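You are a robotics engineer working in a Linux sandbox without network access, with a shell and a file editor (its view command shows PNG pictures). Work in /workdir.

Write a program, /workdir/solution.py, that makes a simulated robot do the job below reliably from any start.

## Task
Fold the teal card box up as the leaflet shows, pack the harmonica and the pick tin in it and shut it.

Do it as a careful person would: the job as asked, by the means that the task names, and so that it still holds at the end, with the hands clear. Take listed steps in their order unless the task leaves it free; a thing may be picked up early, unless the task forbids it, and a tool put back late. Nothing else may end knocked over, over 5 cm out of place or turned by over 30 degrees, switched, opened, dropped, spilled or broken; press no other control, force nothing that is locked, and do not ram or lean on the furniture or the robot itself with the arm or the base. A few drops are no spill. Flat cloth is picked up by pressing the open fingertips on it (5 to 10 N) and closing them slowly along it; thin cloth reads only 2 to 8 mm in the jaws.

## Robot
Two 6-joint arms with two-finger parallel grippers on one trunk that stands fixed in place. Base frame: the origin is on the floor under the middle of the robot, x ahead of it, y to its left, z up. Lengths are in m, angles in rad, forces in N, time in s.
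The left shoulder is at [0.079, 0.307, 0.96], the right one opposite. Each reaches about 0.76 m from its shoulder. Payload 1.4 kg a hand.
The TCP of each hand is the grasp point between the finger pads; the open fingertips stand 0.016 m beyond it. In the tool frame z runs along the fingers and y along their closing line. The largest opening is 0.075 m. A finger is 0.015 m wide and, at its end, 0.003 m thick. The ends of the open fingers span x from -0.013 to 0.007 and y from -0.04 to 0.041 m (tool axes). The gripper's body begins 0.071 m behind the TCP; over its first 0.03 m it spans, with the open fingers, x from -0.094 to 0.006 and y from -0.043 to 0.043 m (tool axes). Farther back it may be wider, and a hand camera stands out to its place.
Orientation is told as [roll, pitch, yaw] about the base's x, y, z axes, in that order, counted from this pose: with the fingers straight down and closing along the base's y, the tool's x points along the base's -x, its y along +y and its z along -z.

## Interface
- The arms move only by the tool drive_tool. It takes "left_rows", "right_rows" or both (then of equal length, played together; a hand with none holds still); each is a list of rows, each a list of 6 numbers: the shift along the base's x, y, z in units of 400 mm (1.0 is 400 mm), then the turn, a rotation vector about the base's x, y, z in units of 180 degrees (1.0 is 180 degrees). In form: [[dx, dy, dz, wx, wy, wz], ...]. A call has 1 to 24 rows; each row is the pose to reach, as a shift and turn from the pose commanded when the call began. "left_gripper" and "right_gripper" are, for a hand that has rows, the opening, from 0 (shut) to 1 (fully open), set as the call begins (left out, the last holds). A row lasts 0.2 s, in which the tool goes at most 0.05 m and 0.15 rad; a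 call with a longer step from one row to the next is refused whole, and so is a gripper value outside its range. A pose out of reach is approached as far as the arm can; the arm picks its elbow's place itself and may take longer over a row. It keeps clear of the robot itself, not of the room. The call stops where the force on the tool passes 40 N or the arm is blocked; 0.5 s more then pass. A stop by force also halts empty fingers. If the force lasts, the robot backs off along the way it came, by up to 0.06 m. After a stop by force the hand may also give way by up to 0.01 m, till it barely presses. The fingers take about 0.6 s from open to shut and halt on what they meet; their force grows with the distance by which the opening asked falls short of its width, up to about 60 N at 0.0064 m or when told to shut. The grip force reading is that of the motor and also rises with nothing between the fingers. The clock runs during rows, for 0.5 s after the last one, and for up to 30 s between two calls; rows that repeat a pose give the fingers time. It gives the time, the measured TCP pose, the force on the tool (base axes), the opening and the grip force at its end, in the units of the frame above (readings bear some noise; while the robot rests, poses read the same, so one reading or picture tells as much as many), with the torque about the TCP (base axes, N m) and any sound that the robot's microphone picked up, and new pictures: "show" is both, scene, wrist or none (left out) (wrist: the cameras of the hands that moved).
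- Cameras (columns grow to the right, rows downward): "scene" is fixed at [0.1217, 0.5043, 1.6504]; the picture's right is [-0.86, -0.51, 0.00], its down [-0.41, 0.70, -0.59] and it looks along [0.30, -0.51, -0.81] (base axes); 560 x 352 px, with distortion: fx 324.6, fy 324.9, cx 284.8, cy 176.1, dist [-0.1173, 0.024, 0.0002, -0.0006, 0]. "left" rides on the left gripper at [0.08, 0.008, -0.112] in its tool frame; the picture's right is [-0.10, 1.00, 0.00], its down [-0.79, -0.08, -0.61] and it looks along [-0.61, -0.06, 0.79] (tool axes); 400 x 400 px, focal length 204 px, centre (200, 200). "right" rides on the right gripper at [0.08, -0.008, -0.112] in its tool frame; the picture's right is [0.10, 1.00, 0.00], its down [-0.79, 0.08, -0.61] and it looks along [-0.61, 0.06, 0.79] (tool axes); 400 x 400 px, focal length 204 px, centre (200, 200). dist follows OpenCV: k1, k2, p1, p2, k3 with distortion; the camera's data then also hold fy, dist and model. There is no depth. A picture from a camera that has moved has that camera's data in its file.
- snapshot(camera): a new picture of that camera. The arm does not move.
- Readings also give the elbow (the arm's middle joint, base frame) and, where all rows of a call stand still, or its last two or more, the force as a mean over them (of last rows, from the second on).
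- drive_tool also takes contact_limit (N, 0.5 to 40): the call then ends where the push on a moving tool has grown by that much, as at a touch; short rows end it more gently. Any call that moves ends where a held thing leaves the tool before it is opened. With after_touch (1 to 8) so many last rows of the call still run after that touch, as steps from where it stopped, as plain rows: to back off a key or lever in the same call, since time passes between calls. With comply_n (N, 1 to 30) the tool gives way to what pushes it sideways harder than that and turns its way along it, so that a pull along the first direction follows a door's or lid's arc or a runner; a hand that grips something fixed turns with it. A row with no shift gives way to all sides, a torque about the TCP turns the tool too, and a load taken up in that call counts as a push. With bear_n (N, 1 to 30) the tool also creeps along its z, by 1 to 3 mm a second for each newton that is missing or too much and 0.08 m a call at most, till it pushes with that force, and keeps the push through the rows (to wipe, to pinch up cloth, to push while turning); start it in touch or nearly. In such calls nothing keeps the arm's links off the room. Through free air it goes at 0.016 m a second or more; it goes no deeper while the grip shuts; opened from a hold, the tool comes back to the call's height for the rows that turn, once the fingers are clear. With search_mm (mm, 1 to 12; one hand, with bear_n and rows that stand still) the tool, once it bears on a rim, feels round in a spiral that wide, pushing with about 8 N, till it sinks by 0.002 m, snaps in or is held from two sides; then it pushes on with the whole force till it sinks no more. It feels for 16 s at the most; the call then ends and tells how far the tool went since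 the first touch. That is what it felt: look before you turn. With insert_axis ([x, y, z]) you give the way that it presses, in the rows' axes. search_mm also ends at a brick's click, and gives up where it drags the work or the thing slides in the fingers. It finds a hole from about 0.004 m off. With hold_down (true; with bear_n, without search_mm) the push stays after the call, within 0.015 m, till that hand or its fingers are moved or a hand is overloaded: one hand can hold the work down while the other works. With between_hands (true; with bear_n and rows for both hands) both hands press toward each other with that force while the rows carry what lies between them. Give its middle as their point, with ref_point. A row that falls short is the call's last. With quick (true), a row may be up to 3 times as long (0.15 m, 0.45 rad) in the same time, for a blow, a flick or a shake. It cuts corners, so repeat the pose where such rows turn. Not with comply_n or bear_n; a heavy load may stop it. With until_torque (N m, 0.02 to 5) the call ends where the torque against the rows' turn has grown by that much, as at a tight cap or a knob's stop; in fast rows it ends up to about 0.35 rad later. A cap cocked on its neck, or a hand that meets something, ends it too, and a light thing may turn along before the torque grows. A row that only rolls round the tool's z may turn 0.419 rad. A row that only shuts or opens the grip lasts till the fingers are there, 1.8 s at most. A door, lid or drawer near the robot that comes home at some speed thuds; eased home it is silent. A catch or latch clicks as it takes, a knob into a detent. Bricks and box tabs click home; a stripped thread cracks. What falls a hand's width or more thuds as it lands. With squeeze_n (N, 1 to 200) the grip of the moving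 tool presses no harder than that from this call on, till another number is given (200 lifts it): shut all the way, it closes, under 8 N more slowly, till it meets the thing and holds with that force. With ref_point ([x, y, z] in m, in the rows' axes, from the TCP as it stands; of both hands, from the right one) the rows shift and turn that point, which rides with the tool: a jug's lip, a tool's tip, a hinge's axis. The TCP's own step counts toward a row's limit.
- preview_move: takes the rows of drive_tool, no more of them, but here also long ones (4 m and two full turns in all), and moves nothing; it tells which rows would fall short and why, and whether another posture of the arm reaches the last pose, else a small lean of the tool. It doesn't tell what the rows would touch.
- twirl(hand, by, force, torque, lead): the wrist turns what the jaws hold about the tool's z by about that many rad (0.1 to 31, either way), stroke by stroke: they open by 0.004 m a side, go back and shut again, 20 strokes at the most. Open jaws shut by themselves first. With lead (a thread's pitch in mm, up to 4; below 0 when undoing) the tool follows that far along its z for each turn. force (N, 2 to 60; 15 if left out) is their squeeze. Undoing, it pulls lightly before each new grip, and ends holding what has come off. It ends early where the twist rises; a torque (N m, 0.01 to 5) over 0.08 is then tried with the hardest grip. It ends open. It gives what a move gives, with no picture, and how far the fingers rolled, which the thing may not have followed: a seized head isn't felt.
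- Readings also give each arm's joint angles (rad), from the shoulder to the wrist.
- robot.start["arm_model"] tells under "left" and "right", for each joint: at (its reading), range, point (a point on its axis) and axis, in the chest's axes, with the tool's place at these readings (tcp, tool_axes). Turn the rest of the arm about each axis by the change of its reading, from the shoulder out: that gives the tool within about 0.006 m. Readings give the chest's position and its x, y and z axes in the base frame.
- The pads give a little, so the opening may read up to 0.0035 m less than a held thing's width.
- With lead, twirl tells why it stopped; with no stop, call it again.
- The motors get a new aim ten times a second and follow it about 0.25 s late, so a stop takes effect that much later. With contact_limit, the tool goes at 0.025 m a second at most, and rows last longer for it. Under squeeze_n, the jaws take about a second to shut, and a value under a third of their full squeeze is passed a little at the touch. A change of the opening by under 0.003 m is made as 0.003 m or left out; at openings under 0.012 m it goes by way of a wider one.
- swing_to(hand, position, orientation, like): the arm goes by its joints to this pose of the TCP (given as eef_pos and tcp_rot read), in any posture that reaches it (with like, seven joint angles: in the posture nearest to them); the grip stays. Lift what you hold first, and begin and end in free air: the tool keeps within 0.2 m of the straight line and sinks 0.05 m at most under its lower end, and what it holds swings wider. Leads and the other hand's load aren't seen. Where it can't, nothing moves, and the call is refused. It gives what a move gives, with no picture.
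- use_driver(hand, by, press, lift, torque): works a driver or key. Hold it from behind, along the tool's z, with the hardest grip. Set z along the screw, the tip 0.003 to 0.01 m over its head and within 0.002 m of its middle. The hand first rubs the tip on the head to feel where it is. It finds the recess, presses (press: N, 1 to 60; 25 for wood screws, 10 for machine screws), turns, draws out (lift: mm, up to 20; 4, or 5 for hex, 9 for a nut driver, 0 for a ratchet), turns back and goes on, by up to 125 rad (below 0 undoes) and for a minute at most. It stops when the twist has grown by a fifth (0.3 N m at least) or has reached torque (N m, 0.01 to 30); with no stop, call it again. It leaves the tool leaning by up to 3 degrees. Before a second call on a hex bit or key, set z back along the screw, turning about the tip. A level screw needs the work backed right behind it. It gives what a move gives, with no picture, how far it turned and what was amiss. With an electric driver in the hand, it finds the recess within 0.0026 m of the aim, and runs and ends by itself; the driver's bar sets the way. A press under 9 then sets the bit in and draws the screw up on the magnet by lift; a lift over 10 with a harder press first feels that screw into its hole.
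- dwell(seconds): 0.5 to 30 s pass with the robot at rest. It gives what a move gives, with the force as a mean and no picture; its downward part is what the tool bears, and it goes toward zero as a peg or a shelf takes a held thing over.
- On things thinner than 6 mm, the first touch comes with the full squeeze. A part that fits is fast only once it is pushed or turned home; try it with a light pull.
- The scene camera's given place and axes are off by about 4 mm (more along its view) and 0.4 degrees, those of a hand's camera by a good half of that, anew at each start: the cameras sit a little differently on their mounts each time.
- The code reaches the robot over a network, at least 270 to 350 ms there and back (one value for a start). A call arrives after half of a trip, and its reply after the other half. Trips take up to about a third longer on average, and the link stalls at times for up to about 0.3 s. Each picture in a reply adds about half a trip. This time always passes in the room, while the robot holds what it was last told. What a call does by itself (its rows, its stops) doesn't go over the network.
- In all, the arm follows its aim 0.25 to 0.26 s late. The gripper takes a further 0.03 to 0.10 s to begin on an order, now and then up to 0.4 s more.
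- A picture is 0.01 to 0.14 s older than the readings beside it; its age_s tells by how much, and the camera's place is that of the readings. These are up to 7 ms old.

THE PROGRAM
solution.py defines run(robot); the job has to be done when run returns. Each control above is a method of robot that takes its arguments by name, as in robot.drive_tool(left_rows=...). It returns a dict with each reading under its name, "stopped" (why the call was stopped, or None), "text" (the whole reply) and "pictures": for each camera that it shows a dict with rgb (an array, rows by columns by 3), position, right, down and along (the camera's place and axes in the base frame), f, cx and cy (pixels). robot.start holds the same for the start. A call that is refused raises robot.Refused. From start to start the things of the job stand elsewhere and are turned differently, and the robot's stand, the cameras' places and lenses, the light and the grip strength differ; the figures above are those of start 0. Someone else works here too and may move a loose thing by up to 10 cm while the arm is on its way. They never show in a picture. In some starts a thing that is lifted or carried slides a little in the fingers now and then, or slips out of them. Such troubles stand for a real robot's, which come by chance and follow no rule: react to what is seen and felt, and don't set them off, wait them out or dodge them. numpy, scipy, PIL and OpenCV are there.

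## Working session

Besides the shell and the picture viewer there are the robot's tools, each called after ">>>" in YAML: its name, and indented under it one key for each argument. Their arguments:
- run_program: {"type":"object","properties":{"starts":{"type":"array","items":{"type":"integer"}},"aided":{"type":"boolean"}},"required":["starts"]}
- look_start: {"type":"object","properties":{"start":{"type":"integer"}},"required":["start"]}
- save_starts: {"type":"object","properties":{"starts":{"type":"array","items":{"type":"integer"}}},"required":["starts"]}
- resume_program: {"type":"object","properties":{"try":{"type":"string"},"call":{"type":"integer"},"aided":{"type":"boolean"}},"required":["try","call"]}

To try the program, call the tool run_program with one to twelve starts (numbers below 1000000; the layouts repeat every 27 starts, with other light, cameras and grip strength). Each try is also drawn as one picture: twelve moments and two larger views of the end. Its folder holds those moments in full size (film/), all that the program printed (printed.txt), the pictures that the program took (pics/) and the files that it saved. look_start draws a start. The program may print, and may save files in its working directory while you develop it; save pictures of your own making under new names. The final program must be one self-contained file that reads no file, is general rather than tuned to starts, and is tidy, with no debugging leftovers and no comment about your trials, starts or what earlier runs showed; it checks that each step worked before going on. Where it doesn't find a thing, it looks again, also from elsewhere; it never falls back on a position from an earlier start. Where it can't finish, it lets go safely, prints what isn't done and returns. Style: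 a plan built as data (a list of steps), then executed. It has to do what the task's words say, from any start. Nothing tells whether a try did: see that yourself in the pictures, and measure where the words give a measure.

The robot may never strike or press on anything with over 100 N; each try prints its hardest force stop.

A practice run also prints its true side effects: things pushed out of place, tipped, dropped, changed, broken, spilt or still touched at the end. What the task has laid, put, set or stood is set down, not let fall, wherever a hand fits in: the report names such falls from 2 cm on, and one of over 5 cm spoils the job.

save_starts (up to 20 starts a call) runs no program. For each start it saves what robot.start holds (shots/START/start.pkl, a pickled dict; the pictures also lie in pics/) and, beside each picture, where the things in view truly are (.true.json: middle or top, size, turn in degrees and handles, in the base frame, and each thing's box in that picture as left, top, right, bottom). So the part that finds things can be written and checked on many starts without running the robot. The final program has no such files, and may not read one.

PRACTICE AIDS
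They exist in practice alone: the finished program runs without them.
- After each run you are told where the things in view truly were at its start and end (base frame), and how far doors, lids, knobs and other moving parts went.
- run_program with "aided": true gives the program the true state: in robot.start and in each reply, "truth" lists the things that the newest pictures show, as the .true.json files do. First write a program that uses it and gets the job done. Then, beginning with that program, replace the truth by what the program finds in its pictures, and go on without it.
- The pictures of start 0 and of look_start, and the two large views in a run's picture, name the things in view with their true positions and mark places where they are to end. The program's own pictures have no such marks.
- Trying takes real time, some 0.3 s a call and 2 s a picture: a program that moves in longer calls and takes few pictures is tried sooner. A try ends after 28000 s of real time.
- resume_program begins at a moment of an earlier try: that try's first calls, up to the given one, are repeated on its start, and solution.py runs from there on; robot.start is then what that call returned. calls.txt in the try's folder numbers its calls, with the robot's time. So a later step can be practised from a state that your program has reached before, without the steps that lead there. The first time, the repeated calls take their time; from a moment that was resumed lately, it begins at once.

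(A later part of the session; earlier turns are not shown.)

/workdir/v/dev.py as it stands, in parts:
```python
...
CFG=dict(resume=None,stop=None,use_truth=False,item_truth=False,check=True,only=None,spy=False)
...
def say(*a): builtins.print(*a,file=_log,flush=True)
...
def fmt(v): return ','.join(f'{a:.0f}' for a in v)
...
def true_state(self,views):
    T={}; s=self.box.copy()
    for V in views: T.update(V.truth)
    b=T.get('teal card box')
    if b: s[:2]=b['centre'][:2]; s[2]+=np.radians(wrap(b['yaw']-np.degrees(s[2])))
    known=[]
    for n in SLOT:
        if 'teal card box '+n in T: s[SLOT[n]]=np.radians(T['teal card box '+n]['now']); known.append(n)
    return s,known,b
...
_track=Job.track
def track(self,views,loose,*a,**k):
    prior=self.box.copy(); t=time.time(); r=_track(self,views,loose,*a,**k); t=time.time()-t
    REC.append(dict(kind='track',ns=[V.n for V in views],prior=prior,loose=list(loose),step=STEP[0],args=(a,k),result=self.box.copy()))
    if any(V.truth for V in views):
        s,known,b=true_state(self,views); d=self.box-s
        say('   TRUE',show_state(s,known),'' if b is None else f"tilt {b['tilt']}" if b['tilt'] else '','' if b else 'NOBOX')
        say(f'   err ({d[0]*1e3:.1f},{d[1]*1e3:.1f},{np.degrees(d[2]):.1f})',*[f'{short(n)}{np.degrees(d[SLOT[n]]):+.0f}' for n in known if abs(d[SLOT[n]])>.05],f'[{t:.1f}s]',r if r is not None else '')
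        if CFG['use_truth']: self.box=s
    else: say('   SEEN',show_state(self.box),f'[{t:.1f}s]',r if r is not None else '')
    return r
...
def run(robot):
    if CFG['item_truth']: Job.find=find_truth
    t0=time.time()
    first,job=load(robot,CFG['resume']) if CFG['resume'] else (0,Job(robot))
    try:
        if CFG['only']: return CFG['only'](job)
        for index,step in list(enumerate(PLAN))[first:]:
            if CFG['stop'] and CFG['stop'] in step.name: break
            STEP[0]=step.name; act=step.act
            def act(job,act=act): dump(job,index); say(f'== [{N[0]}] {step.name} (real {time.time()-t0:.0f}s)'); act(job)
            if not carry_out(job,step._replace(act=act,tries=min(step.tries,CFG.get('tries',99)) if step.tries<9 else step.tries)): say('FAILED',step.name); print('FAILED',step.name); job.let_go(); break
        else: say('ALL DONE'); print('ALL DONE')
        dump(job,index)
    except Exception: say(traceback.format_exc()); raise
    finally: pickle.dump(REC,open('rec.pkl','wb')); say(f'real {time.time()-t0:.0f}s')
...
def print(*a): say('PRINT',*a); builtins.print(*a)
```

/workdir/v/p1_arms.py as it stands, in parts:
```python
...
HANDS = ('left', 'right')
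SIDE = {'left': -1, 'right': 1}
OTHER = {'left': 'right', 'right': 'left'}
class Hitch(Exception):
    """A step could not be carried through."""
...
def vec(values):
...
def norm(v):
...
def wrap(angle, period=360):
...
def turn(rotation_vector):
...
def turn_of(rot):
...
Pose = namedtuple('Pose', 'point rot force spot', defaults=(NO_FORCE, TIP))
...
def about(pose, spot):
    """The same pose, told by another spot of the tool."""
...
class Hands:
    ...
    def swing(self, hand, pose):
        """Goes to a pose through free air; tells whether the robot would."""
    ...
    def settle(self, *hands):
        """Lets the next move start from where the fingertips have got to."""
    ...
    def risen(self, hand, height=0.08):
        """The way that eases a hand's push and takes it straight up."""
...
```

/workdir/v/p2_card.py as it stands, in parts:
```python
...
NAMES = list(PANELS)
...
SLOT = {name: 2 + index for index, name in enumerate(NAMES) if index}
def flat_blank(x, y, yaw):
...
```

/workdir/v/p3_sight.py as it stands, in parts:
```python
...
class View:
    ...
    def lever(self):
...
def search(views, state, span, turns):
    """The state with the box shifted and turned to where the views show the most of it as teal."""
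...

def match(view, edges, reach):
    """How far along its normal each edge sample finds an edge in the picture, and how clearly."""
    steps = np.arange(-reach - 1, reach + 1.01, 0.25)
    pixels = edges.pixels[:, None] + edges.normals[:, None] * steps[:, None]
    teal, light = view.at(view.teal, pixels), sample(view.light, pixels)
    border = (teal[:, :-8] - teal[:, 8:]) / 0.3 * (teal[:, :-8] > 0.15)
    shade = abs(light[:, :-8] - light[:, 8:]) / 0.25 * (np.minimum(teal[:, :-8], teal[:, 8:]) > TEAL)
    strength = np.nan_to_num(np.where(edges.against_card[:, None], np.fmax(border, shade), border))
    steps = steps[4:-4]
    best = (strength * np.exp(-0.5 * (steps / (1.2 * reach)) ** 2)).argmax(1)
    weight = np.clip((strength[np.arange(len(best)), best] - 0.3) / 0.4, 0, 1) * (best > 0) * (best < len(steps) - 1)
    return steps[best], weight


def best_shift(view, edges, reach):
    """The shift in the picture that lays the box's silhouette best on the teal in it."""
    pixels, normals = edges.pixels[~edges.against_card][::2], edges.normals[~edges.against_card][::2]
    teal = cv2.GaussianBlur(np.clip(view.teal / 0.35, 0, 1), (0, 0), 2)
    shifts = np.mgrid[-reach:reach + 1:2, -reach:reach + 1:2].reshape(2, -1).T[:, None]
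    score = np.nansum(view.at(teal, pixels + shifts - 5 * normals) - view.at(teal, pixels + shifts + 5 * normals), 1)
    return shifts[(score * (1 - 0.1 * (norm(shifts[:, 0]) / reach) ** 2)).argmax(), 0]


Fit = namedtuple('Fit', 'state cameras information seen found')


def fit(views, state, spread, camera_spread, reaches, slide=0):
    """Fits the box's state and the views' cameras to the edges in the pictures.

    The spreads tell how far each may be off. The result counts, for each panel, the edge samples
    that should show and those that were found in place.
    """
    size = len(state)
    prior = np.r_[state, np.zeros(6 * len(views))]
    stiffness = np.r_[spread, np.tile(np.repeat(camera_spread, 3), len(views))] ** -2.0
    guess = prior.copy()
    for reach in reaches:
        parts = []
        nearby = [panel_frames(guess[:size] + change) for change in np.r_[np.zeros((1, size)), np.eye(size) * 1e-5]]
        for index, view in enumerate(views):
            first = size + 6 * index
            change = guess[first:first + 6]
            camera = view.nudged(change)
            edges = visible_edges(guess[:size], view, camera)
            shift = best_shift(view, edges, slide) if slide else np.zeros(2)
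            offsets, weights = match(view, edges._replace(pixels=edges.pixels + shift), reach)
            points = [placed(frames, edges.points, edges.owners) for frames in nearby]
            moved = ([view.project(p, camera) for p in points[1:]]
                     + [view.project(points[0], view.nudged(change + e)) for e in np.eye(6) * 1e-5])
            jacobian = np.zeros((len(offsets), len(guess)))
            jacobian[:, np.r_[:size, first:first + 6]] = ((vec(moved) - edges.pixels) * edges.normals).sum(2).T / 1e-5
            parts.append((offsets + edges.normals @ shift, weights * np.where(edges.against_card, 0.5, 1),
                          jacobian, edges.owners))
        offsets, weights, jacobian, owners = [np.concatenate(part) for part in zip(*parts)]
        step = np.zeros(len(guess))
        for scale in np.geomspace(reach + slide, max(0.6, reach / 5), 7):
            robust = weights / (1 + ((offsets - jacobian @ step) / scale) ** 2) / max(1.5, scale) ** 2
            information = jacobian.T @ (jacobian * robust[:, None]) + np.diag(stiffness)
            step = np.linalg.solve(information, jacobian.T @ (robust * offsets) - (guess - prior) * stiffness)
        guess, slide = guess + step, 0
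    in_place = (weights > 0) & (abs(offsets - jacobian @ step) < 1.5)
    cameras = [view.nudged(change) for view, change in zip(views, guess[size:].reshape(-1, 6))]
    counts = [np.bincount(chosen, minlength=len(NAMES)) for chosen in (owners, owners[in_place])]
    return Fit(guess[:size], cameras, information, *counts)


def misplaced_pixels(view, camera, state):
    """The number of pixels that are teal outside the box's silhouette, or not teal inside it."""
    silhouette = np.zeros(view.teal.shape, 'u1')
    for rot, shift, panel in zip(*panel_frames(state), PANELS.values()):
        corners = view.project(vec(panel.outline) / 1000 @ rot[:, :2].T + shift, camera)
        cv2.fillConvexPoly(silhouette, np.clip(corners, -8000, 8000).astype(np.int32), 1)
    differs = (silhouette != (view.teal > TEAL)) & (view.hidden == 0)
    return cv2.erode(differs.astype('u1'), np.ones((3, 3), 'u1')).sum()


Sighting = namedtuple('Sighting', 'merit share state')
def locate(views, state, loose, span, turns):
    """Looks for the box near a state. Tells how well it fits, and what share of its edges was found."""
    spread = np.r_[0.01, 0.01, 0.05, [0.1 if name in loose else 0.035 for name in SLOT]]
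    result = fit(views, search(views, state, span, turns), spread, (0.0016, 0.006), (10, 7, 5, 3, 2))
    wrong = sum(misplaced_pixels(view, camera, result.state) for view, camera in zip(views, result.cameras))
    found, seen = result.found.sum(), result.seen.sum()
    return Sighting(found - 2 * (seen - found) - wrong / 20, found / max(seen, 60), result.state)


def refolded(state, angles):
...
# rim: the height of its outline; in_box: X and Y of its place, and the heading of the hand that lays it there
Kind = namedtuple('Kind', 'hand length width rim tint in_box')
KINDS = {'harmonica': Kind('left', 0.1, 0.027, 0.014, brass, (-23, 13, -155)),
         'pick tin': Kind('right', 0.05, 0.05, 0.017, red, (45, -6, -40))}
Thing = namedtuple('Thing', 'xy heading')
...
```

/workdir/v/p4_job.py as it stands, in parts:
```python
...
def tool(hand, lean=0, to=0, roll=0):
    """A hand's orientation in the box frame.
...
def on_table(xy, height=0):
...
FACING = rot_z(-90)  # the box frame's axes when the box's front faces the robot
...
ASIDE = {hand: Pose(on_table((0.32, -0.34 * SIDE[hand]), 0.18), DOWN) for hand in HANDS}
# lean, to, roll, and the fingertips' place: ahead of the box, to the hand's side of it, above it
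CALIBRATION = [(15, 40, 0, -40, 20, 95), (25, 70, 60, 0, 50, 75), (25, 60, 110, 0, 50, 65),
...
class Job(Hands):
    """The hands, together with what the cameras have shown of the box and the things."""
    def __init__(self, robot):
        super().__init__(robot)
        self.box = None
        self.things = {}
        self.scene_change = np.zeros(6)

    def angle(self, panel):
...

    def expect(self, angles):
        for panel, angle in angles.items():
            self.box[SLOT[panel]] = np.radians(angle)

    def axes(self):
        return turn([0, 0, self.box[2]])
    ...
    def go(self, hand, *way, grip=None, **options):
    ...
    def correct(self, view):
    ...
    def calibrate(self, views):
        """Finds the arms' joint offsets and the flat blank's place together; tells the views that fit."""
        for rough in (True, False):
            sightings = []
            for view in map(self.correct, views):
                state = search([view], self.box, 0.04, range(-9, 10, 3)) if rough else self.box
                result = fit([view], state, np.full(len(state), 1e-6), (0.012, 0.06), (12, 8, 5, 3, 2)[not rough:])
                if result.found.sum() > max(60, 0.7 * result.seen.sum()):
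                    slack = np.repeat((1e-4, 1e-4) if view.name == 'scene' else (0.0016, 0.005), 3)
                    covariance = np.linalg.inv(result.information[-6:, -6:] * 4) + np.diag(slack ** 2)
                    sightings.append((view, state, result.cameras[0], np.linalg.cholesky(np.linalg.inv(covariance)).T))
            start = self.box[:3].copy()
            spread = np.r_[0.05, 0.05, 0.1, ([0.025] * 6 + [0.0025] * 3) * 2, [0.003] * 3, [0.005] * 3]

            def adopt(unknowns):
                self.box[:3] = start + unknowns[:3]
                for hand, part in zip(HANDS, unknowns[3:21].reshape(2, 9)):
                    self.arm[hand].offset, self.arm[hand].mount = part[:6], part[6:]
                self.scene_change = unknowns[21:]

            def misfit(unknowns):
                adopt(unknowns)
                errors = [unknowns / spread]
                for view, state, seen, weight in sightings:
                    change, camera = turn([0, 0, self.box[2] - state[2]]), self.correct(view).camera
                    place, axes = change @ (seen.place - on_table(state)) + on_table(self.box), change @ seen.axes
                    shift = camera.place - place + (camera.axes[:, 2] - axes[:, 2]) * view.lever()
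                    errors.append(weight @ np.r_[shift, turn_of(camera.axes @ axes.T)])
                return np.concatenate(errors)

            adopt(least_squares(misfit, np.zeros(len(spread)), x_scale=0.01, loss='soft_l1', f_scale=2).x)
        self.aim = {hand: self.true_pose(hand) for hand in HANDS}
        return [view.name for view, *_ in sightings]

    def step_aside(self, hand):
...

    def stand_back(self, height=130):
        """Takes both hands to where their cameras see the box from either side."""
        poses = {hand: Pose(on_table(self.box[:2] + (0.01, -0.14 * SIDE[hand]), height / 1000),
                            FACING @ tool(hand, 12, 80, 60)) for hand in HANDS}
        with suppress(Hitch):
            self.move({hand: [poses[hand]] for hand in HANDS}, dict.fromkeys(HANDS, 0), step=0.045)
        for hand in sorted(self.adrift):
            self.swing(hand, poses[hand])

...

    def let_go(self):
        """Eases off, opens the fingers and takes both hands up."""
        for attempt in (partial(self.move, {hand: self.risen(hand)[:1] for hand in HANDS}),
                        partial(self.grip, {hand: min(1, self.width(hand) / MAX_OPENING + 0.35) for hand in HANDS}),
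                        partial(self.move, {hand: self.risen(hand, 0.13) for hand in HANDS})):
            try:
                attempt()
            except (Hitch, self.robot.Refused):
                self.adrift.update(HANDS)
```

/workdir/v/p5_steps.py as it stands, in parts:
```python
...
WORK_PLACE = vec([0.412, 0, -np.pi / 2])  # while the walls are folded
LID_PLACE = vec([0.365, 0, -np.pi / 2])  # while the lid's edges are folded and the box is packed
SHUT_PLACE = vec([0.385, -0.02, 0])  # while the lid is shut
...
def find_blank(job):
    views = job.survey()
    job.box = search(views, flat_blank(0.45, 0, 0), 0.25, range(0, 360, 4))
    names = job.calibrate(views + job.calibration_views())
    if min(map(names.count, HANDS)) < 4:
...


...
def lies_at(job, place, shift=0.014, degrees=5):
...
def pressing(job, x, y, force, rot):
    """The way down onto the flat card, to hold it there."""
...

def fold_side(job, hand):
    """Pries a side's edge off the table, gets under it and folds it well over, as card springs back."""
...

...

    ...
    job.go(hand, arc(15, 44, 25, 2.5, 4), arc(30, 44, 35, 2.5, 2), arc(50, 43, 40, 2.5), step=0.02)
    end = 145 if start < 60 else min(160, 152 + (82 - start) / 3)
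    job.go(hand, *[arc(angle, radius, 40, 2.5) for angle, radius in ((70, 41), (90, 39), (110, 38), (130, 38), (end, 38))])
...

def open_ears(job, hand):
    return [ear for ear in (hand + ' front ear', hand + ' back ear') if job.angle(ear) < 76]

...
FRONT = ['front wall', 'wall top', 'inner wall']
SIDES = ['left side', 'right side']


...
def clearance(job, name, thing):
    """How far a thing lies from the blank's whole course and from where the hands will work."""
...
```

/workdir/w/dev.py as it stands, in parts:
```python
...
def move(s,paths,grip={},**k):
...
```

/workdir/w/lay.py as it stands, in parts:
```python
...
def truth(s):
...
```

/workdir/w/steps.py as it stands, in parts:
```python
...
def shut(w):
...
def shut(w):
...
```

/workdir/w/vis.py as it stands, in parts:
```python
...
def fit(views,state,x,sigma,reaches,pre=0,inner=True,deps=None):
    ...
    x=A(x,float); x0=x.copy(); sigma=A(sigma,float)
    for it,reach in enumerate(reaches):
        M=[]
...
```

```bash
cd /workdir; v/L 065_start3 . 170 | sed -n 1,32p; v/L 068_start16 . 170 | sed -n '/\[230\]/,$p' | head -70
```

```text
##### /workdir/runs/065_start3
== [153] roll the front wall over and lock it (real 0s)
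#154 299s l -29,19,-0 aim -26,20,0 f 0,0,-18 w0.0 | r 17,-172,93 aim 16,-168,95 f 0,0,0 w0.0 | 
      spy (411,0,-90.0)  
#157 303s r 15,-73,88 aim 16,-72,89 f 0,1,0 w0.0 | 
      spy (411,0,-90.0) ls=84 rfe=87 lfe=87 fw=76 wt=8 iw=7 
#159 305s r 14,-76,87 aim 16,-75,88 f 0,0,0 w53.4 | 
      spy (411,0,-90.0) ls=84 rfe=87 lfe=88 fw=77 wt=6 iw=5 
#161 308s r 19,-88,81 aim 16,-84,86 f 0,0,0 w53.4 | 
      spy (411,0,-90.0) ls=84 lfe=86 fw=68 wt=4 iw=4 
#163 312s r 19,-21,56 aim 16,-14,50 f 0,0,-4 w53.3 | 
      spy (411,0,-90.0) ls=83 rfe=105 lfe=106 fw=92 wt=57 iw=27 
  !! {'hands': '21@3/14'}
#165 317s l -130,-32,108 aim -130,-30,110 f 0,0,0 w0.0 | 
      spy (411,0,-90.0) ls=84 rfe=105 lfe=105 fw=92 wt=59 iw=27 
#167 319s r 20,-22,51 aim 16,-14,41 f 0,0,-7 w50.2 | 
      spy (411,0,-90.0) rfe=104 lfe=104 fw=91 wt=58 iw=36 
#169 321s r 22,-27,24 aim 16,-17,32 f 0,0,-8 w45.3 | 
      spy (401,-1,-90.0) rs=88 rfe=89 lfe=89 fw=87 wt=78 iw=53 
#171 323s r 27,-37,5 aim 16,-23,23 f 0,0,-8 w37.6 | 
      spy (397,-11,-92.0) rs=89 ls=89 rfe=90 lfe=90 fw=89 wt=90 iw=53 
#173 326s r 27,-41,4 aim 16,-29,17 f 0,0,-6 w29.7 | 
      spy (402,-11,-92.0) rs=89 rfe=90 lfe=90 fw=88 wt=84 iw=72 
#175 328s r 25,-44,5 aim 16,-38,13 f 0,0,-4 w19.8 |  stopped in row 2 (right hand): the held thing left the tool; the commanded pose is now the measured one
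      spy (407,-10,-92.0) rs=88 rfe=90 lfe=90 fw=89 wt=80 iw=87 
#177 330s l -130,-32,108 aim -130,-30,110 f 0,0,0 w0.0 | r 25,-44,4 aim 16,-38,13 f 0,0,-4 w19.8 | 
      spy (407,-10,-92.0) rs=88 rfe=90 lfe=90 fw=89 wt=80 iw=87 
#180 332s r 22,-49,5 aim 16,-45,11 f 0,0,-3 w14.0 |  stopped in row 3 (right hand): the held thing left the tool; the commanded pose is now the measured one
      spy (412,-8,-91.0) rs=88 rfe=90 lfe=90 fw=90 wt=74 iw=104 
#182 333s l -129,-31,109 aim -130,-30,110 f 0,0,0 w0.0 | r 23,-48,5 aim 16,-45,11 f 0,0,-3 w14.0 | 
      spy (411,-8,-91.0) rs=88 rfe=90 fw=90 wt=75 iw=104 
#185 337s l -68,-58,46 aim -62,-55,48 f 0,0,-10 w0.0 |  heard: click, click
== [230] roll the front wall over and lock it (real 481s)
#231 381s l -29,21,5 aim -26,20,0 f 0,0,-18 w0.0 | r 18,-169,94 aim 16,-168,95 f 0,0,0 w0.0 | 
#232 384s r 15,-75,89 aim 16,-72,89 f 0,1,0 w0.0 | 
#233 386s r 14,-78,89 aim 16,-75,88 f 0,0,0 w53.8 | 
#234 387s r 18,-88,81 aim 16,-84,86 f 0,0,0 w53.8 | 
#235 392s r 20,-22,59 aim 16,-14,50 f 0,0,-4 w53.6 | 
#236 396s l -130,-30,108 aim -130,-30,110 f 0,0,0 w0.0 | 
#237 397s r 21,-22,46 aim 16,-14,41 f 0,0,-7 w50.6 | 
#238 398s r 19,-24,45 aim 16,-17,32 f 0,0,-8 w44.2 | 
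#239 400s r 18,-25,44 aim 16,-23,23 f 0,0,-8 w37.0 | 
#240 401s r 17,-26,44 aim 16,-29,17 f 0,0,-6 w32.0 | 
#241 403s r 14,-32,44 aim 16,-38,13 f 0,0,-4 w23.8 | 
#242 406s r 6,-30,42 aim 16,-45,11 f 0,0,-3 w12.6 |  stopped in row 3 (right hand): the held thing left the tool; the commanded pose is now the measured one
#243 407s l -130,-30,108 aim -130,-30,110 f 0,0,0 w0.0 | r 6,-32,37 aim 16,-45,11 f 0,0,-3 w12.6 | 
#244 409s l -66,-37,49 aim -62,-39,48 f 0,0,-10 w0.0 | 
#245 411s l -68,-37,47 aim -62,-39,48 f 0,0,-20 w0.0 | 
#246 412s r 12,-45,26 aim 6,-39,37 f 0,0,-3 w60.2 | 
#247 414s l -62,-40,88 aim -62,-39,90 f 0,0,0 w0.0 | r 12,-42,81 aim 6,-39,90 f 0,0,0 w60.0 | 
#248 417s l -140,11,128 aim -140,10,130 f 0,0,0 w0.0 | r 141,6,126 aim 140,10,130 f 0,0,0 w0.0 | 
   TRUE (424,14,-91.0) rs=84 ls=85 rfe=83 lfe=84 rbe=84 lbe=83 fw=52 wt=55 iw=36  
   err (-14.0,-10.0,1.0) rs+6 ls+5 fw+38 wt+35 iw+54 [0.0s] 
== [250] roll the front wall over and lock it (real 522s)
#251 422s l -30,23,5 aim -26,20,0 f 0,0,-18 w0.0 | r 21,-172,89 aim 16,-168,95 f 0,0,0 w0.0 | 
#252 423s r 22,-62,65 aim 16,-58,70 f 0,0,0 w54.2 | 
#253 427s r 22,-24,41 aim 16,-14,50 f 0,0,-3 w54.2 | 
#254 431s l -131,-30,108 aim -130,-30,110 f 0,0,0 w0.0 | 
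#255 432s r 29,-30,18 aim 16,-14,41 f 0,0,-7 w51.4 | 
#256 434s r 34,-38,5 aim 16,-17,32 f 0,0,-8 w43.8 | 
#257 435s r 33,-40,7 aim 16,-23,23 f 0,0,-8 w37.2 |  stopped in row 2 (right hand): the held thing left the tool; the commanded pose is now the measured one
#258 436s l -131,-31,108 aim -130,-30,110 f 0,0,0 w0.0 | r 33,-41,5 aim 16,-23,23 f 0,0,-8 w37.2 | 
#259 438s r 31,-42,7 aim 16,-29,17 f 0,0,-6 w31.2 |  stopped in row 3 (right hand): the held thing left the tool; the commanded pose is now the measured one
#260 439s l -130,-31,108 aim -130,-30,110 f 0,0,0 w0.0 | r 31,-43,5 aim 16,-29,17 f 0,0,-6 w29.8 | 
#261 441s r 30,-47,6 aim 16,-38,13 f 0,0,-4 w22.0 | 
#262 442s r 24,-48,7 aim 16,-45,11 f 0,0,-3 w12.4 |  stopped in row 3 (right hand): the held thing left the tool; the commanded pose is now the measured one
#263 443s l -130,-31,109 aim -130,-30,110 f 0,0,0 w0.0 | r 24,-49,6 aim 16,-45,11 f 0,0,-3 w12.4 | 
#264 446s l -66,-54,51 aim -62,-56,48 f 0,0,-10 w0.0 | 
#265 448s l -67,-53,49 aim -62,-56,48 f 0,0,-20 w0.0 | 
#266 449s r 26,-73,7 aim 24,-56,6 f 0,0,-3 w59.6 | 
#267 451s l -62,-57,88 aim -62,-56,90 f 0,0,0 w0.0 | r 21,-60,87 aim 24,-56,90 f 0,0,0 w60.0 | 
#268 454s l -140,7,127 aim -140,8,130 f 0,0,0 w0.0 | r 138,11,130 aim 140,12,130 f 0,0,0 w0.0 | 
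   TRUE (421,17,-92.0) rs=88 ls=88 rfe=90 lfe=90 rbe=83 lbe=83 fw=90 wt=70 iw=106  
   err (3.0,-3.0,1.0) rfe-7 lfe-6 wt+20 iw-16 [0.0s] 
== [270] roll the front wall over and lock it (real 561s)
#271 459s l -29,22,6 aim -26,20,0 f 0,0,-18 w0.0 | r 18,-169,94 aim 16,-168,95 f 0,0,0 w0.0 | 
#272 461s r 16,-62,26 aim 16,-42,14 f 0,0,0 w53.6 | 
#273 464s r 25,-62,24 aim 16,-14,50 f 0,0,-4 w53.8 | 
#274 468s l -130,-30,108 aim -130,-30,110 f 0,0,0 w0.0 | 
#275 470s r 37,-39,13 aim 16,-14,41 f 0,0,-7 w51.2 | 
#276 471s r 40,-44,3 aim 16,-17,32 f 0,0,-8 w45.2 | 
#277 473s r 40,-47,3 aim 16,-23,23 f 0,0,-8 w37.0 | 
#278 474s r 38,-50,3 aim 16,-29,17 f 0,0,-6 w29.8 | 
#279 476s r 36,-52,3 aim 16,-38,13 f 0,0,-4 w20.8 | 
#280 477s r 33,-53,3 aim 16,-45,11 f 0,0,-3 w13.8 | 
#281 480s l -83,-67,20 aim -62,-60,48 f 0,0,-10 w0.0 | 
#282 481s l -99,-73,0 aim -62,-60,48 f 0,0,-20 w0.0 | 
#283 483s r 33,-77,5 aim 33,-60,3 f 0,0,-3 w59.8 | 
#284 485s l -63,-61,87 aim -62,-60,90 f 0,0,0 w0.0 | r 33,-64,86 aim 33,-60,90 f 0,0,0 w60.0 | 
#285 488s l -140,4,126 aim -140,5,130 f 0,0,0 w0.0 | r 137,14,131 aim 140,15,130 f 0,0,0 w0.0 | 
   TRUE (474,18,-83.0) rs=84 ls=85 rfe=83 lfe=84 rbe=83 lbe=83 fw=51 wt=52 iw=60  
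   err (-53.0,-1.0,-9.0) rs+6 ls+5 rfe+7 lfe+6 fw+39 wt+38 iw+30 [0.0s] 
FAILED roll the front wall over and lock it
PRINT FAILED roll the front wall over and lock it
#288 490s l -144,-27,127 aim -143,-26,130 f 0,0,0 w0.0 | r 132,-61,131 aim 135,-60,130 f 0,0,0 w0.0 | 
#289 492s l -144,-27,127 aim -143,-26,130 f 0,0,0 w26.0 | r 133,-60,130 aim 135,-60,130 f 0,0,0 w26.0 | 
#290 493s l -144,-27,128 aim -143,-26,130 f 0,0,0 w26.0 | r 133,-60,130 aim 135,-60,130 f 0,0,0 w26.0 | 
real 597s
```

```bash
cd /workdir/v; sed -i 's/^for c in \[.*/for c in [(30,90,150,25,80,70),(30,90,180,25,80,70),(40,90,180,20,80,70),(50,85,180,20,80,75),(40,80,180,22,85,80),(60,85,180,15,70,70),(40,100,180,22,80,80)]:/' t3.py; python3 t3.py; cd ..; v/L 065_start3 'TRUE|==|click' 170 | head -12
```

```text
(30, 90, 150, 25, 80, 70) ['rs:1.1 ls:1.1 rfe:1.2 lfe:1.2 rbe:1.7 lbe:1.7 xy1.4,1.2 n1047', 'iw:2.1 bw:1.0 lf:2.7 rlw:2.2 llw:2.2 xy1.4,1.2 n1418', 'bw:1.0 lf:1.3 xy1.4,1.2 n1527', 'bw:0.9 l:1.2 xy1.4,1.3 n724']
(30, 90, 180, 25, 80, 70) ['rs:1.1 ls:1.1 rfe:1.2 lfe:1.2 rbe:1.5 lbe:1.5 xy1.4,1.3 n1057', 'iw:2.1 bw:1.0 lf:3.1 rlw:2.1 llw:2.1 xy1.4,1.3 n1475', 'bw:1.0 lf:1.3 xy1.4,1.2 n1618', 'bw:0.9 l:1.2 xy1.4,1.4 n777']
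(40, 90, 180, 20, 80, 70) ['rs:1.1 ls:1.1 rfe:1.3 lfe:1.3 rbe:2.7 lbe:2.4 xy1.5,1.3 n999', 'iw:2.1 bw:1.0 lf:3.3 rlw:2.2 llw:2.2 xy1.5,1.3 n1368', 'bw:1.1 lf:1.3 xy1.4,1.3 n1451', 'bw:0.9 l:1.2 xy1.5,1.4 n730']
(50, 85, 180, 20, 80, 75) ['rs:1.1 ls:1.1 rfe:1.3 lfe:1.3 rbe:2.3 lbe:2.3 xy1.5,1.3 n1002', 'iw:2.1 bw:1.0 lf:3.3 rlw:2.1 llw:2.1 xy1.4,1.3 n1396', 'bw:1.0 lf:1.2 xy1.4,1.3 n1469', 'bw:0.9 l:1.4 xy1.4,1.4 n725']
(40, 80, 180, 22, 85, 80) ['rs:1.1 ls:1.1 rfe:1.4 lfe:1.4 rbe:2.2 lbe:2.1 xy1.5,1.3 n986', 'iw:2.1 bw:1.0 lf:3.0 rlw:1.9 llw:1.9 xy1.4,1.3 n1379', 'bw:1.0 lf:1.1 xy1.4,1.2 n1509', 'bw:0.9 l:1.4 xy1.4,1.4 n754']
(60, 85, 180, 15, 70, 70) ['rs:1.1 ls:1.1 rfe:1.3 lfe:1.3 rbe:2.2 lbe:2.2 xy1.5,1.3 n979', 'iw:2.1 bw:1.2 lf:4.0 rlw:2.8 llw:2.7 xy1.4,1.3 n1316', 'bw:1.1 lf:1.3 xy1.4,1.3 n1345', 'bw:0.9 l:1.6 xy1.5,1.4 n699']
(40, 100, 180, 22, 80, 80) ['rs:1.2 ls:1.2 rfe:1.4 lfe:1.4 rbe:2.6 lbe:2.4 xy1.5,1.3 n964', 'iw:2.2 bw:1.0 lf:3.1 rlw:2.2 llw:2.2 xy1.5,1.3 n1358', 'bw:1.0 lf:1.2 xy1.5,1.3 n1478', 'bw:1.0 l:1.4 xy1.5,1.4 n734']
##### /workdir/runs/065_start3
== [153] roll the front wall over and lock it (real 0s)
#185 337s l -68,-58,46 aim -62,-55,48 f 0,0,-10 w0.0 |  heard: click, click
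   TRUE (412,-8,-90.0) rs=89 ls=89 rbe=84 lbe=79 fw=89 wt=87 iw=92  
== [198] fold the back wall up (real 60s)
   TRUE (367,0,-90.0) rs=89 ls=89 rbe=84 lbe=84 fw=89 wt=83 iw=96 bw=22 l=6  
== [207] fold the left wing (real 82s)
   TRUE (361,-1,-90.0) rs=89 ls=89 rbe=84 lbe=84 fw=89 wt=83 iw=96 bw=20 l=4 llw=94  
== [215] fold the right wing (real 97s)
   TRUE (356,-1,-90.0) rs=89 ls=89 rbe=84 lbe=84 fw=89 wt=83 iw=96 bw=20 l=4 rlw=94 llw=94  
== [223] fold the lid flap (real 112s)
   TRUE (359,-1,-91.0) rs=89 ls=89 rbe=85 lbe=85 fw=89 wt=82 iw=97 bw=34 l=8 lf=58 rlw=94 llw=94  
```

```bash
cd /workdir/v; python3 - <<'EOF'
import re
s=open('p4_job.py').read()
a=s.index("    def stand_back("); b=s.index("    def let_go(")
s=s[:a]+'''    def stand_back(self, ahead):
        """Takes both hands to where their cameras see the box from either side."""
        centre = np.clip(self.box[:2], (0.36, -0.1), (0.45, 0.1))
        poses = {hand: Pose(on_table(centre + (ahead, -0.09 * SIDE[hand]), 0.18), FACING @ tool(hand, 25, 80, 70))
                 for hand in HANDS}
        with suppress(Hitch):
            self.move({hand: [self.risen(hand, 0.11)[1], poses[hand]] for hand in HANDS}, dict.fromkeys(HANDS, 0),
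                      step=0.045, hold=1)
        for hand in sorted(self.adrift):
            self.swing(hand, poses[hand])

    def look(self, outcomes=()):
        """Finds the box again and sees which of some outcomes, each a set of angles, has come about."""
        for ahead, span, turns in ((0.03, 0.05, range(-12, 13, 3)), (0.0, 0.2, range(-60, 61, 4)),
                                   (0.06, 0.25, range(-180, 180, 4))):
            self.stand_back(ahead)
            views = [self.view(camera) for camera in HANDS]
            if self.track(views, outcomes, span, turns) > 0.75:
                return
        raise Hitch('the box cannot be made out')

    def track(self, views, outcomes, span, turns):
        loose = {panel for angles in outcomes for panel in angles}
        best = locate(views, self.box, loose, span, turns)
        for index, angles in enumerate(outcomes):
            other = locate(views, refolded(best.state if best.share > 0.6 else self.box, angles), loose, span, turns)
            if other.merit > best.merit + (20 if index else 0):
                best = other
        if best.share > 0.6:
            self.box = best.state
        return best.share

    def spot(self, name, hand, centre, span):
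        score, thing = spot_thing(self.view(hand), KINDS[name], centre, span)
        if score > KINDS[name].least_score:
            self.things[name] = thing
        return score > KINDS[name].least_score

    def find(self, name, near=None):
        """Looks for a thing: from where its hand is, if it should lie near, and then from elsewhere."""
        own = KINDS[name].hand
        if near is not None and self.spot(name, own, near.xy, 0.12):
            return
        for hand in (own, OTHER[own]):
            self.step_aside(OTHER[hand])
            self.go(hand, self.risen(hand, 0.18)[1], grip=0)
            for x, y, roll in LOOKOUTS:
                point = on_table((x, -y * SIDE[hand]), 0.2)
                if (self.swing(hand, Pose(point, FACING @ tool(hand, 10, 20, roll)))
                        and self.spot(name, hand, vec([0.45, -0.2 * SIDE[hand]]), 0.28)):
                    return
        self.things.pop(name, None)
        raise Hitch(f'the {name} is not to be seen')

'''+s[b:]
s=s.replace('''    def expect(self, angles):
        for panel, angle in angles.items():
            self.box[SLOT[panel]] = np.radians(angle)

''','')
s=s.replace("# lean, to, roll, and the fingertips' place","LOOKOUTS = [(0.48, 0.25, 10), (0.44, 0.12, 50), (0.5, 0.33, -20), (0.4, 0.28, 60), (0.4, 0.06, 0)]  # x, y, roll\n# lean, to, roll, and the fingertips' place")
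s=s.replace('''                state = search([view], self.box, 0.04, range(-9, 10, 3)) if rough else self.box
                result = fit([view], state, np.full(len(state), 1e-6), (0.012, 0.06), (12, 8, 5, 3, 2)[not rough:])
''','''                result = fit_camera(view, self.box, rough)
''').replace("sightings.append((view, state, result.cameras[0], np.linalg.cholesky(np.linalg.inv(covariance)).T))","weight = np.linalg.cholesky(np.linalg.inv(covariance)).T\n                    sightings.append((view, result.state, result.cameras[0], weight))")
s=s.replace('''            def misfit(unknowns):
                adopt(unknowns)
                errors = [unknowns / spread]
                for view, state, seen, weight in sightings:
                    change, camera = turn([0, 0, self.box[2] - state[2]]), self.correct(view).camera
                    place, axes = change @ (seen.place - on_table(state)) + on_table(self.box), change @ seen.axes
                    shift = camera.place - place + (camera.axes[:, 2] - axes[:, 2]) * view.lever()
                    errors.append(weight @ np.r_[shift, turn_of(camera.axes @ axes.T)])
                return np.concatenate(errors)

''','''            def error(view, state, seen, weight):
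                change, camera = turn([0, 0, self.box[2] - state[2]]), self.correct(view).camera
                place, axes = change @ (seen.place - on_table(state)) + on_table(self.box), change @ seen.axes
                shift = camera.place - place + (camera.axes[:, 2] - axes[:, 2]) * view.lever()
                return weight @ np.r_[shift, turn_of(camera.axes @ axes.T)]

            def misfit(unknowns):
                adopt(unknowns)
                return np.concatenate([unknowns / spread, *[error(*sighting) for sighting in sightings]])

''').replace("return [view.name for view, *_ in sightings]","return [sighting[0].name for sighting in sightings if norm(error(*sighting)) < 8]")
open('p4_job.py','w').write(s)

s=open('p3_sight.py').read()
s=s.replace("def misplaced_pixels(",'''def fit_camera(view, state, rough):
    """Fits one view's camera to the flat blank; if that is only roughly known, finds it in the view first."""
    if rough:
        state = search([view], state, 0.04, range(-9, 10, 3))
    return fit([view], state, np.full(len(state), 1e-6), (0.012, 0.06), (12, 8, 5, 3, 2)[not rough:])


def misplaced_pixels(''')
a=s.index("def best_shift("); b=s.index("Fit = namedtuple")
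s=s[:a]+s[b:]
s=s.replace("reaches, slide=0):","reaches):").replace("            shift = best_shift(view, edges, slide) if slide else np.zeros(2)\n","").replace("match(view, edges._replace(pixels=edges.pixels + shift), reach)","match(view, edges, reach)")
s=s.replace("""parts.append((offsets + edges.normals @ shift, weights * np.where(edges.against_card, 0.5, 1),
                          jacobian, edges.owners))""","parts.append((offsets, weights * np.where(edges.against_card, 0.5, 1), jacobian, edges.owners))")
s=s.replace("np.geomspace(reach + slide,","np.geomspace(reach,").replace("guess, slide = guess + step, 0","guess = guess + step")
s=s.replace("""    The spreads tell how far each may be off. The result counts, for each panel, the edge samples
    that should show and those that were found in place.""","""    The spreads tell how far each may be off. The result counts the edge samples that should show
    and those that were found in place.""")
s=s.replace(", jacobian, edges.owners))",", jacobian))").replace("offsets, weights, jacobian, owners =","offsets, weights, jacobian =")
s=s.replace("""    counts = [np.bincount(chosen, minlength=len(NAMES)) for chosen in (owners, owners[in_place])]
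    return Fit(guess[:size], cameras, information, *counts)""","    return Fit(guess[:size], cameras, information, len(in_place), in_place.sum())")
s=s.replace("""    found, seen = result.found.sum(), result.seen.sum()
    return Sighting(found - 2 * (seen - found) - wrong / 20, found / max(seen, 60), result.state)""","    return Sighting(3 * result.found - 2 * result.seen - wrong / 20, result.found / max(result.seen, 60), result.state)")
s=s.replace("'hand length width rim tint in_box'","'hand length width rim tint least_score in_box'").replace("brass, (-23","brass, 0.42, (-23").replace("red, (45","red, 0.6, (45")
open('p3_sight.py','w').write(s)
s=open('p4_job.py').read().replace("result.found.sum() > max(60, 0.7 * result.seen.sum())","result.found > max(60, 0.7 * result.seen)"); open('p4_job.py','w').write(s)

s=open('p5_steps.py').read()
s=re.sub(r"    job\.expect\(.*\)\n","",s)
s=re.sub(r"    job\.look\(.*\)\n","",s)
s=s.replace('''    job.box = search(views, flat_blank(0.45, 0, 0), 0.25, range(0, 360, 4))
''','''    guesses = [search(views, flat_blank(0.45, 0, 0), 0.25, range(yaw, yaw + 60, 4)) for yaw in range(0, 360, 60)]
    job.box = max(guesses, key=lambda guess: sum(fit_camera(view, guess, True).found for view in views))
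''')
s=s.replace('''def fold_side(job, hand):''','''def shift_box(job, place):
    """Slides the open box back to a place under two fingertips pressed on its base."""
    def ways():
        return {hand: pressing(job, SIDE[hand] * 54, 0, 5, tool(hand, 20, 90)) for hand in HANDS}

    job.move(ways(), dict.fromkeys(HANDS, 0))
    start = job.box[:3].copy()
    change = np.r_[place[:2] - start[:2], wrap(place[2] - start[2], 2 * np.pi)]
    for share in (0.5, 1.05):
        job.box[:3] = start + change * share
        job.move({hand: way[-1:] for hand, way in ways().items()}, step=0.015)
    job.settle(*HANDS)
    job.move({hand: job.risen(hand) for hand in HANDS})


def fold_side(job, hand):''')
s=s.replace("end = 145 if start < 60 else min(160, 152 + (82 - start) / 3)","end = job.bends[panel] = min(170, job.bends[panel] + (90 - start) / 0.6) if start > 60 else 154")
open('p5_steps.py','w').write(s)
s=open('p4_job.py').read().replace("        self.things = {}\n","        self.things = {}\n        self.bends = {}  # how far each side was last bent over\n"); open('p4_job.py','w').write(s)
EOF
cat > p6_plan.py <<'EOF'


# ---------------------------------------------------------------- the plan

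# outcomes: the angles that a try may leave, the one intended first; place: where the box has to lie for it
Step = namedtuple('Step', 'name act is_done outcomes place tries', defaults=((), None, 3))


def folded(panels, least, most=180):
    return lambda job: all(least <= job.angle(panel) <= most for panel in panels)


def either(panels, *angles):
    return [dict(zip(panels, np.atleast_1d(option))) for option in angles]


def is_clear(job, name):
    return name in job.things and clearance(job, name, job.things[name]) > 0.015


PLAN = [
    Step('find the blank', find_blank, lambda job: job.box is not None, None),
    *[Step(f'find the {name}', partial(Job.find, name=name), lambda job, name=name: name in job.things, None)
      for name in KINDS],
    *[Step(f'clear the {name} away', partial(set_aside, name=name), partial(is_clear, name=name)) for name in KINDS],
    Step('lay the blank in place', slide_blank, partial(lies_at, place=WORK_PLACE), tries=12),
    *[Step(f'fold the {hand} side up', partial(fold_side, hand=hand), folded([hand + ' side'], 86),
           either([hand + ' side'], 88, 70, 45, 10), WORK_PLACE, 5) for hand in HANDS],
    *[Step(f'fold the {hand} ears in', partial(fold_ears, hand=hand), lambda job, hand=hand: not open_ears(job, hand),
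           [angles for ear in ears_of(hand) for angles in either([ear], 85, 45, 0)], WORK_PLACE) for hand in HANDS],
    Step('start the front wall', start_front_wall, folded(['front wall'], 15), either(['front wall'], 24, 8), WORK_PLACE),
    Step('roll the front wall over and lock it', roll_front_wall, folded(FRONT, 80, 100),
         either(FRONT, (90, 86, 93), (90, 70, 106), (52, 53, 57), (52, 48, 5), (45, 5, 5), (24, 0, 0)), WORK_PLACE),
    Step('fold the back wall up', start_back_wall, folded(['back wall'], 18), either(BACK, (23, 5))),
    *[Step(f'fold the {hand} wing', partial(fold_wing, hand=hand), folded([hand + ' lid wing'], 89),
           either([hand + ' lid wing'], 94, 70, 40), LID_PLACE) for hand in HANDS],
    Step('fold the lid flap', fold_flap, folded(['lid flap'], 45),
         either(BACK + ['lid flap'], (35, 8, 58), (35, 8, 25), (45, 25, 58), (35, 8, 0)), LID_PLACE),
    *[Step(f'pack the {name}', partial(pack, name=name), partial(is_packed, name=name), tries=4) for name in KINDS],
    Step('turn the box', partial(move_box, place=SHUT_PLACE), partial(lies_at, place=SHUT_PLACE)),
    Step('shut the lid', shut_lid, folded(BACK, 82, 100),
         either(BACK + ['lid flap'], (89, 92, 88), (47, 45, 62), (85, 75, 95), (45, 25, 58))),
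]


def attempt(job, step, act):
    """Does one thing for a step, lets go if it goes wrong, and looks at what has come of it."""
    try:
        act(job)
    except (Hitch, job.robot.Refused) as trouble:
        print(f'{step.name}: {trouble}')
        job.let_go()
    if step.outcomes is not None:
        job.look(step.outcomes)


def carry_out(job, step):
    """Tries a step until its check holds; tells whether it does."""
    for _ in range(step.tries):
        if step.is_done(job):
            return True
        if step.place is not None and not lies_at(job, step.place, 0.025, 10):
            attempt(job, step._replace(outcomes=()), partial(shift_box, place=step.place))
        attempt(job, step, step.act)
    return step.is_done(job)


def run(robot):
    job, left_to_do = Job(robot), list(PLAN)
    try:
        while left_to_do and carry_out(job, left_to_do[0]):
            del left_to_do[0]
    except (Hitch, robot.Refused) as trouble:
        print(f'{left_to_do[0].name}: {trouble}')
    if left_to_do:
        job.let_go()
        print('Not done:', '; '.join(step.name for step in left_to_do))
    else:
        print('The box is folded, packed and shut.')
EOF
python3 - <<'EOF'
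s=open('/workdir/v/p5_steps.py').read()
s=s.replace('''def open_ears(job, hand):
    return [ear for ear in (hand + ' front ear', hand + ' back ear') if job.angle(ear) < 76]''','''def ears_of(hand):
    return hand + ' front ear', hand + ' back ear'


def open_ears(job, hand):
    return [ear for ear in ears_of(hand) if job.angle(ear) < 76]''')
s=s.replace("SIDES = ['left side', 'right side']\n","BACK = ['back wall', 'lid']\n")
open('/workdir/v/p5_steps.py','w').write(s)
s=open('/workdir/v/dev.py').read()
s=s.replace("def track(self,views,loose,*a,**k):","def track(self,views,loose,*a,**k):").replace("r if r is not None else ''","f'share {r:.2f}'")
s=s.replace("        if 'teal card box '+n in T:","        if 'teal card box '+n in T:")
s=s.replace("for index,step in list(enumerate(PLAN))[first:]:","if CFG.get('first'): first=[CFG['first'] in p.name for p in PLAN].index(True)\n        for index,step in list(enumerate(PLAN))[first:]:")
s=s.replace("_HC={}","""_spot=spot_thing
def spot_thing(view,kind,centre,span):
    sc,th=_spot(view,kind,centre,span); name=[n for n in KINDS if KINDS[n] is kind][0]; t=view.truth.get(name)
    say(f'   SPOT #{view.n} {name} {sc:.2f} at {fmt(th.xy*1e3)} {th.heading}',f"true {fmt(vec(t['centre'])*1e3)} {t['yaw']} tilt {t['tilt']}" if t else ''); return sc,th
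_HC={}""")
open('/workdir/v/dev.py','w').write(s)
EOF
./mk "stop='roll the front'"; grep -n "job.look\|job.expect" p5_steps.py
```

```text
(no output)
```

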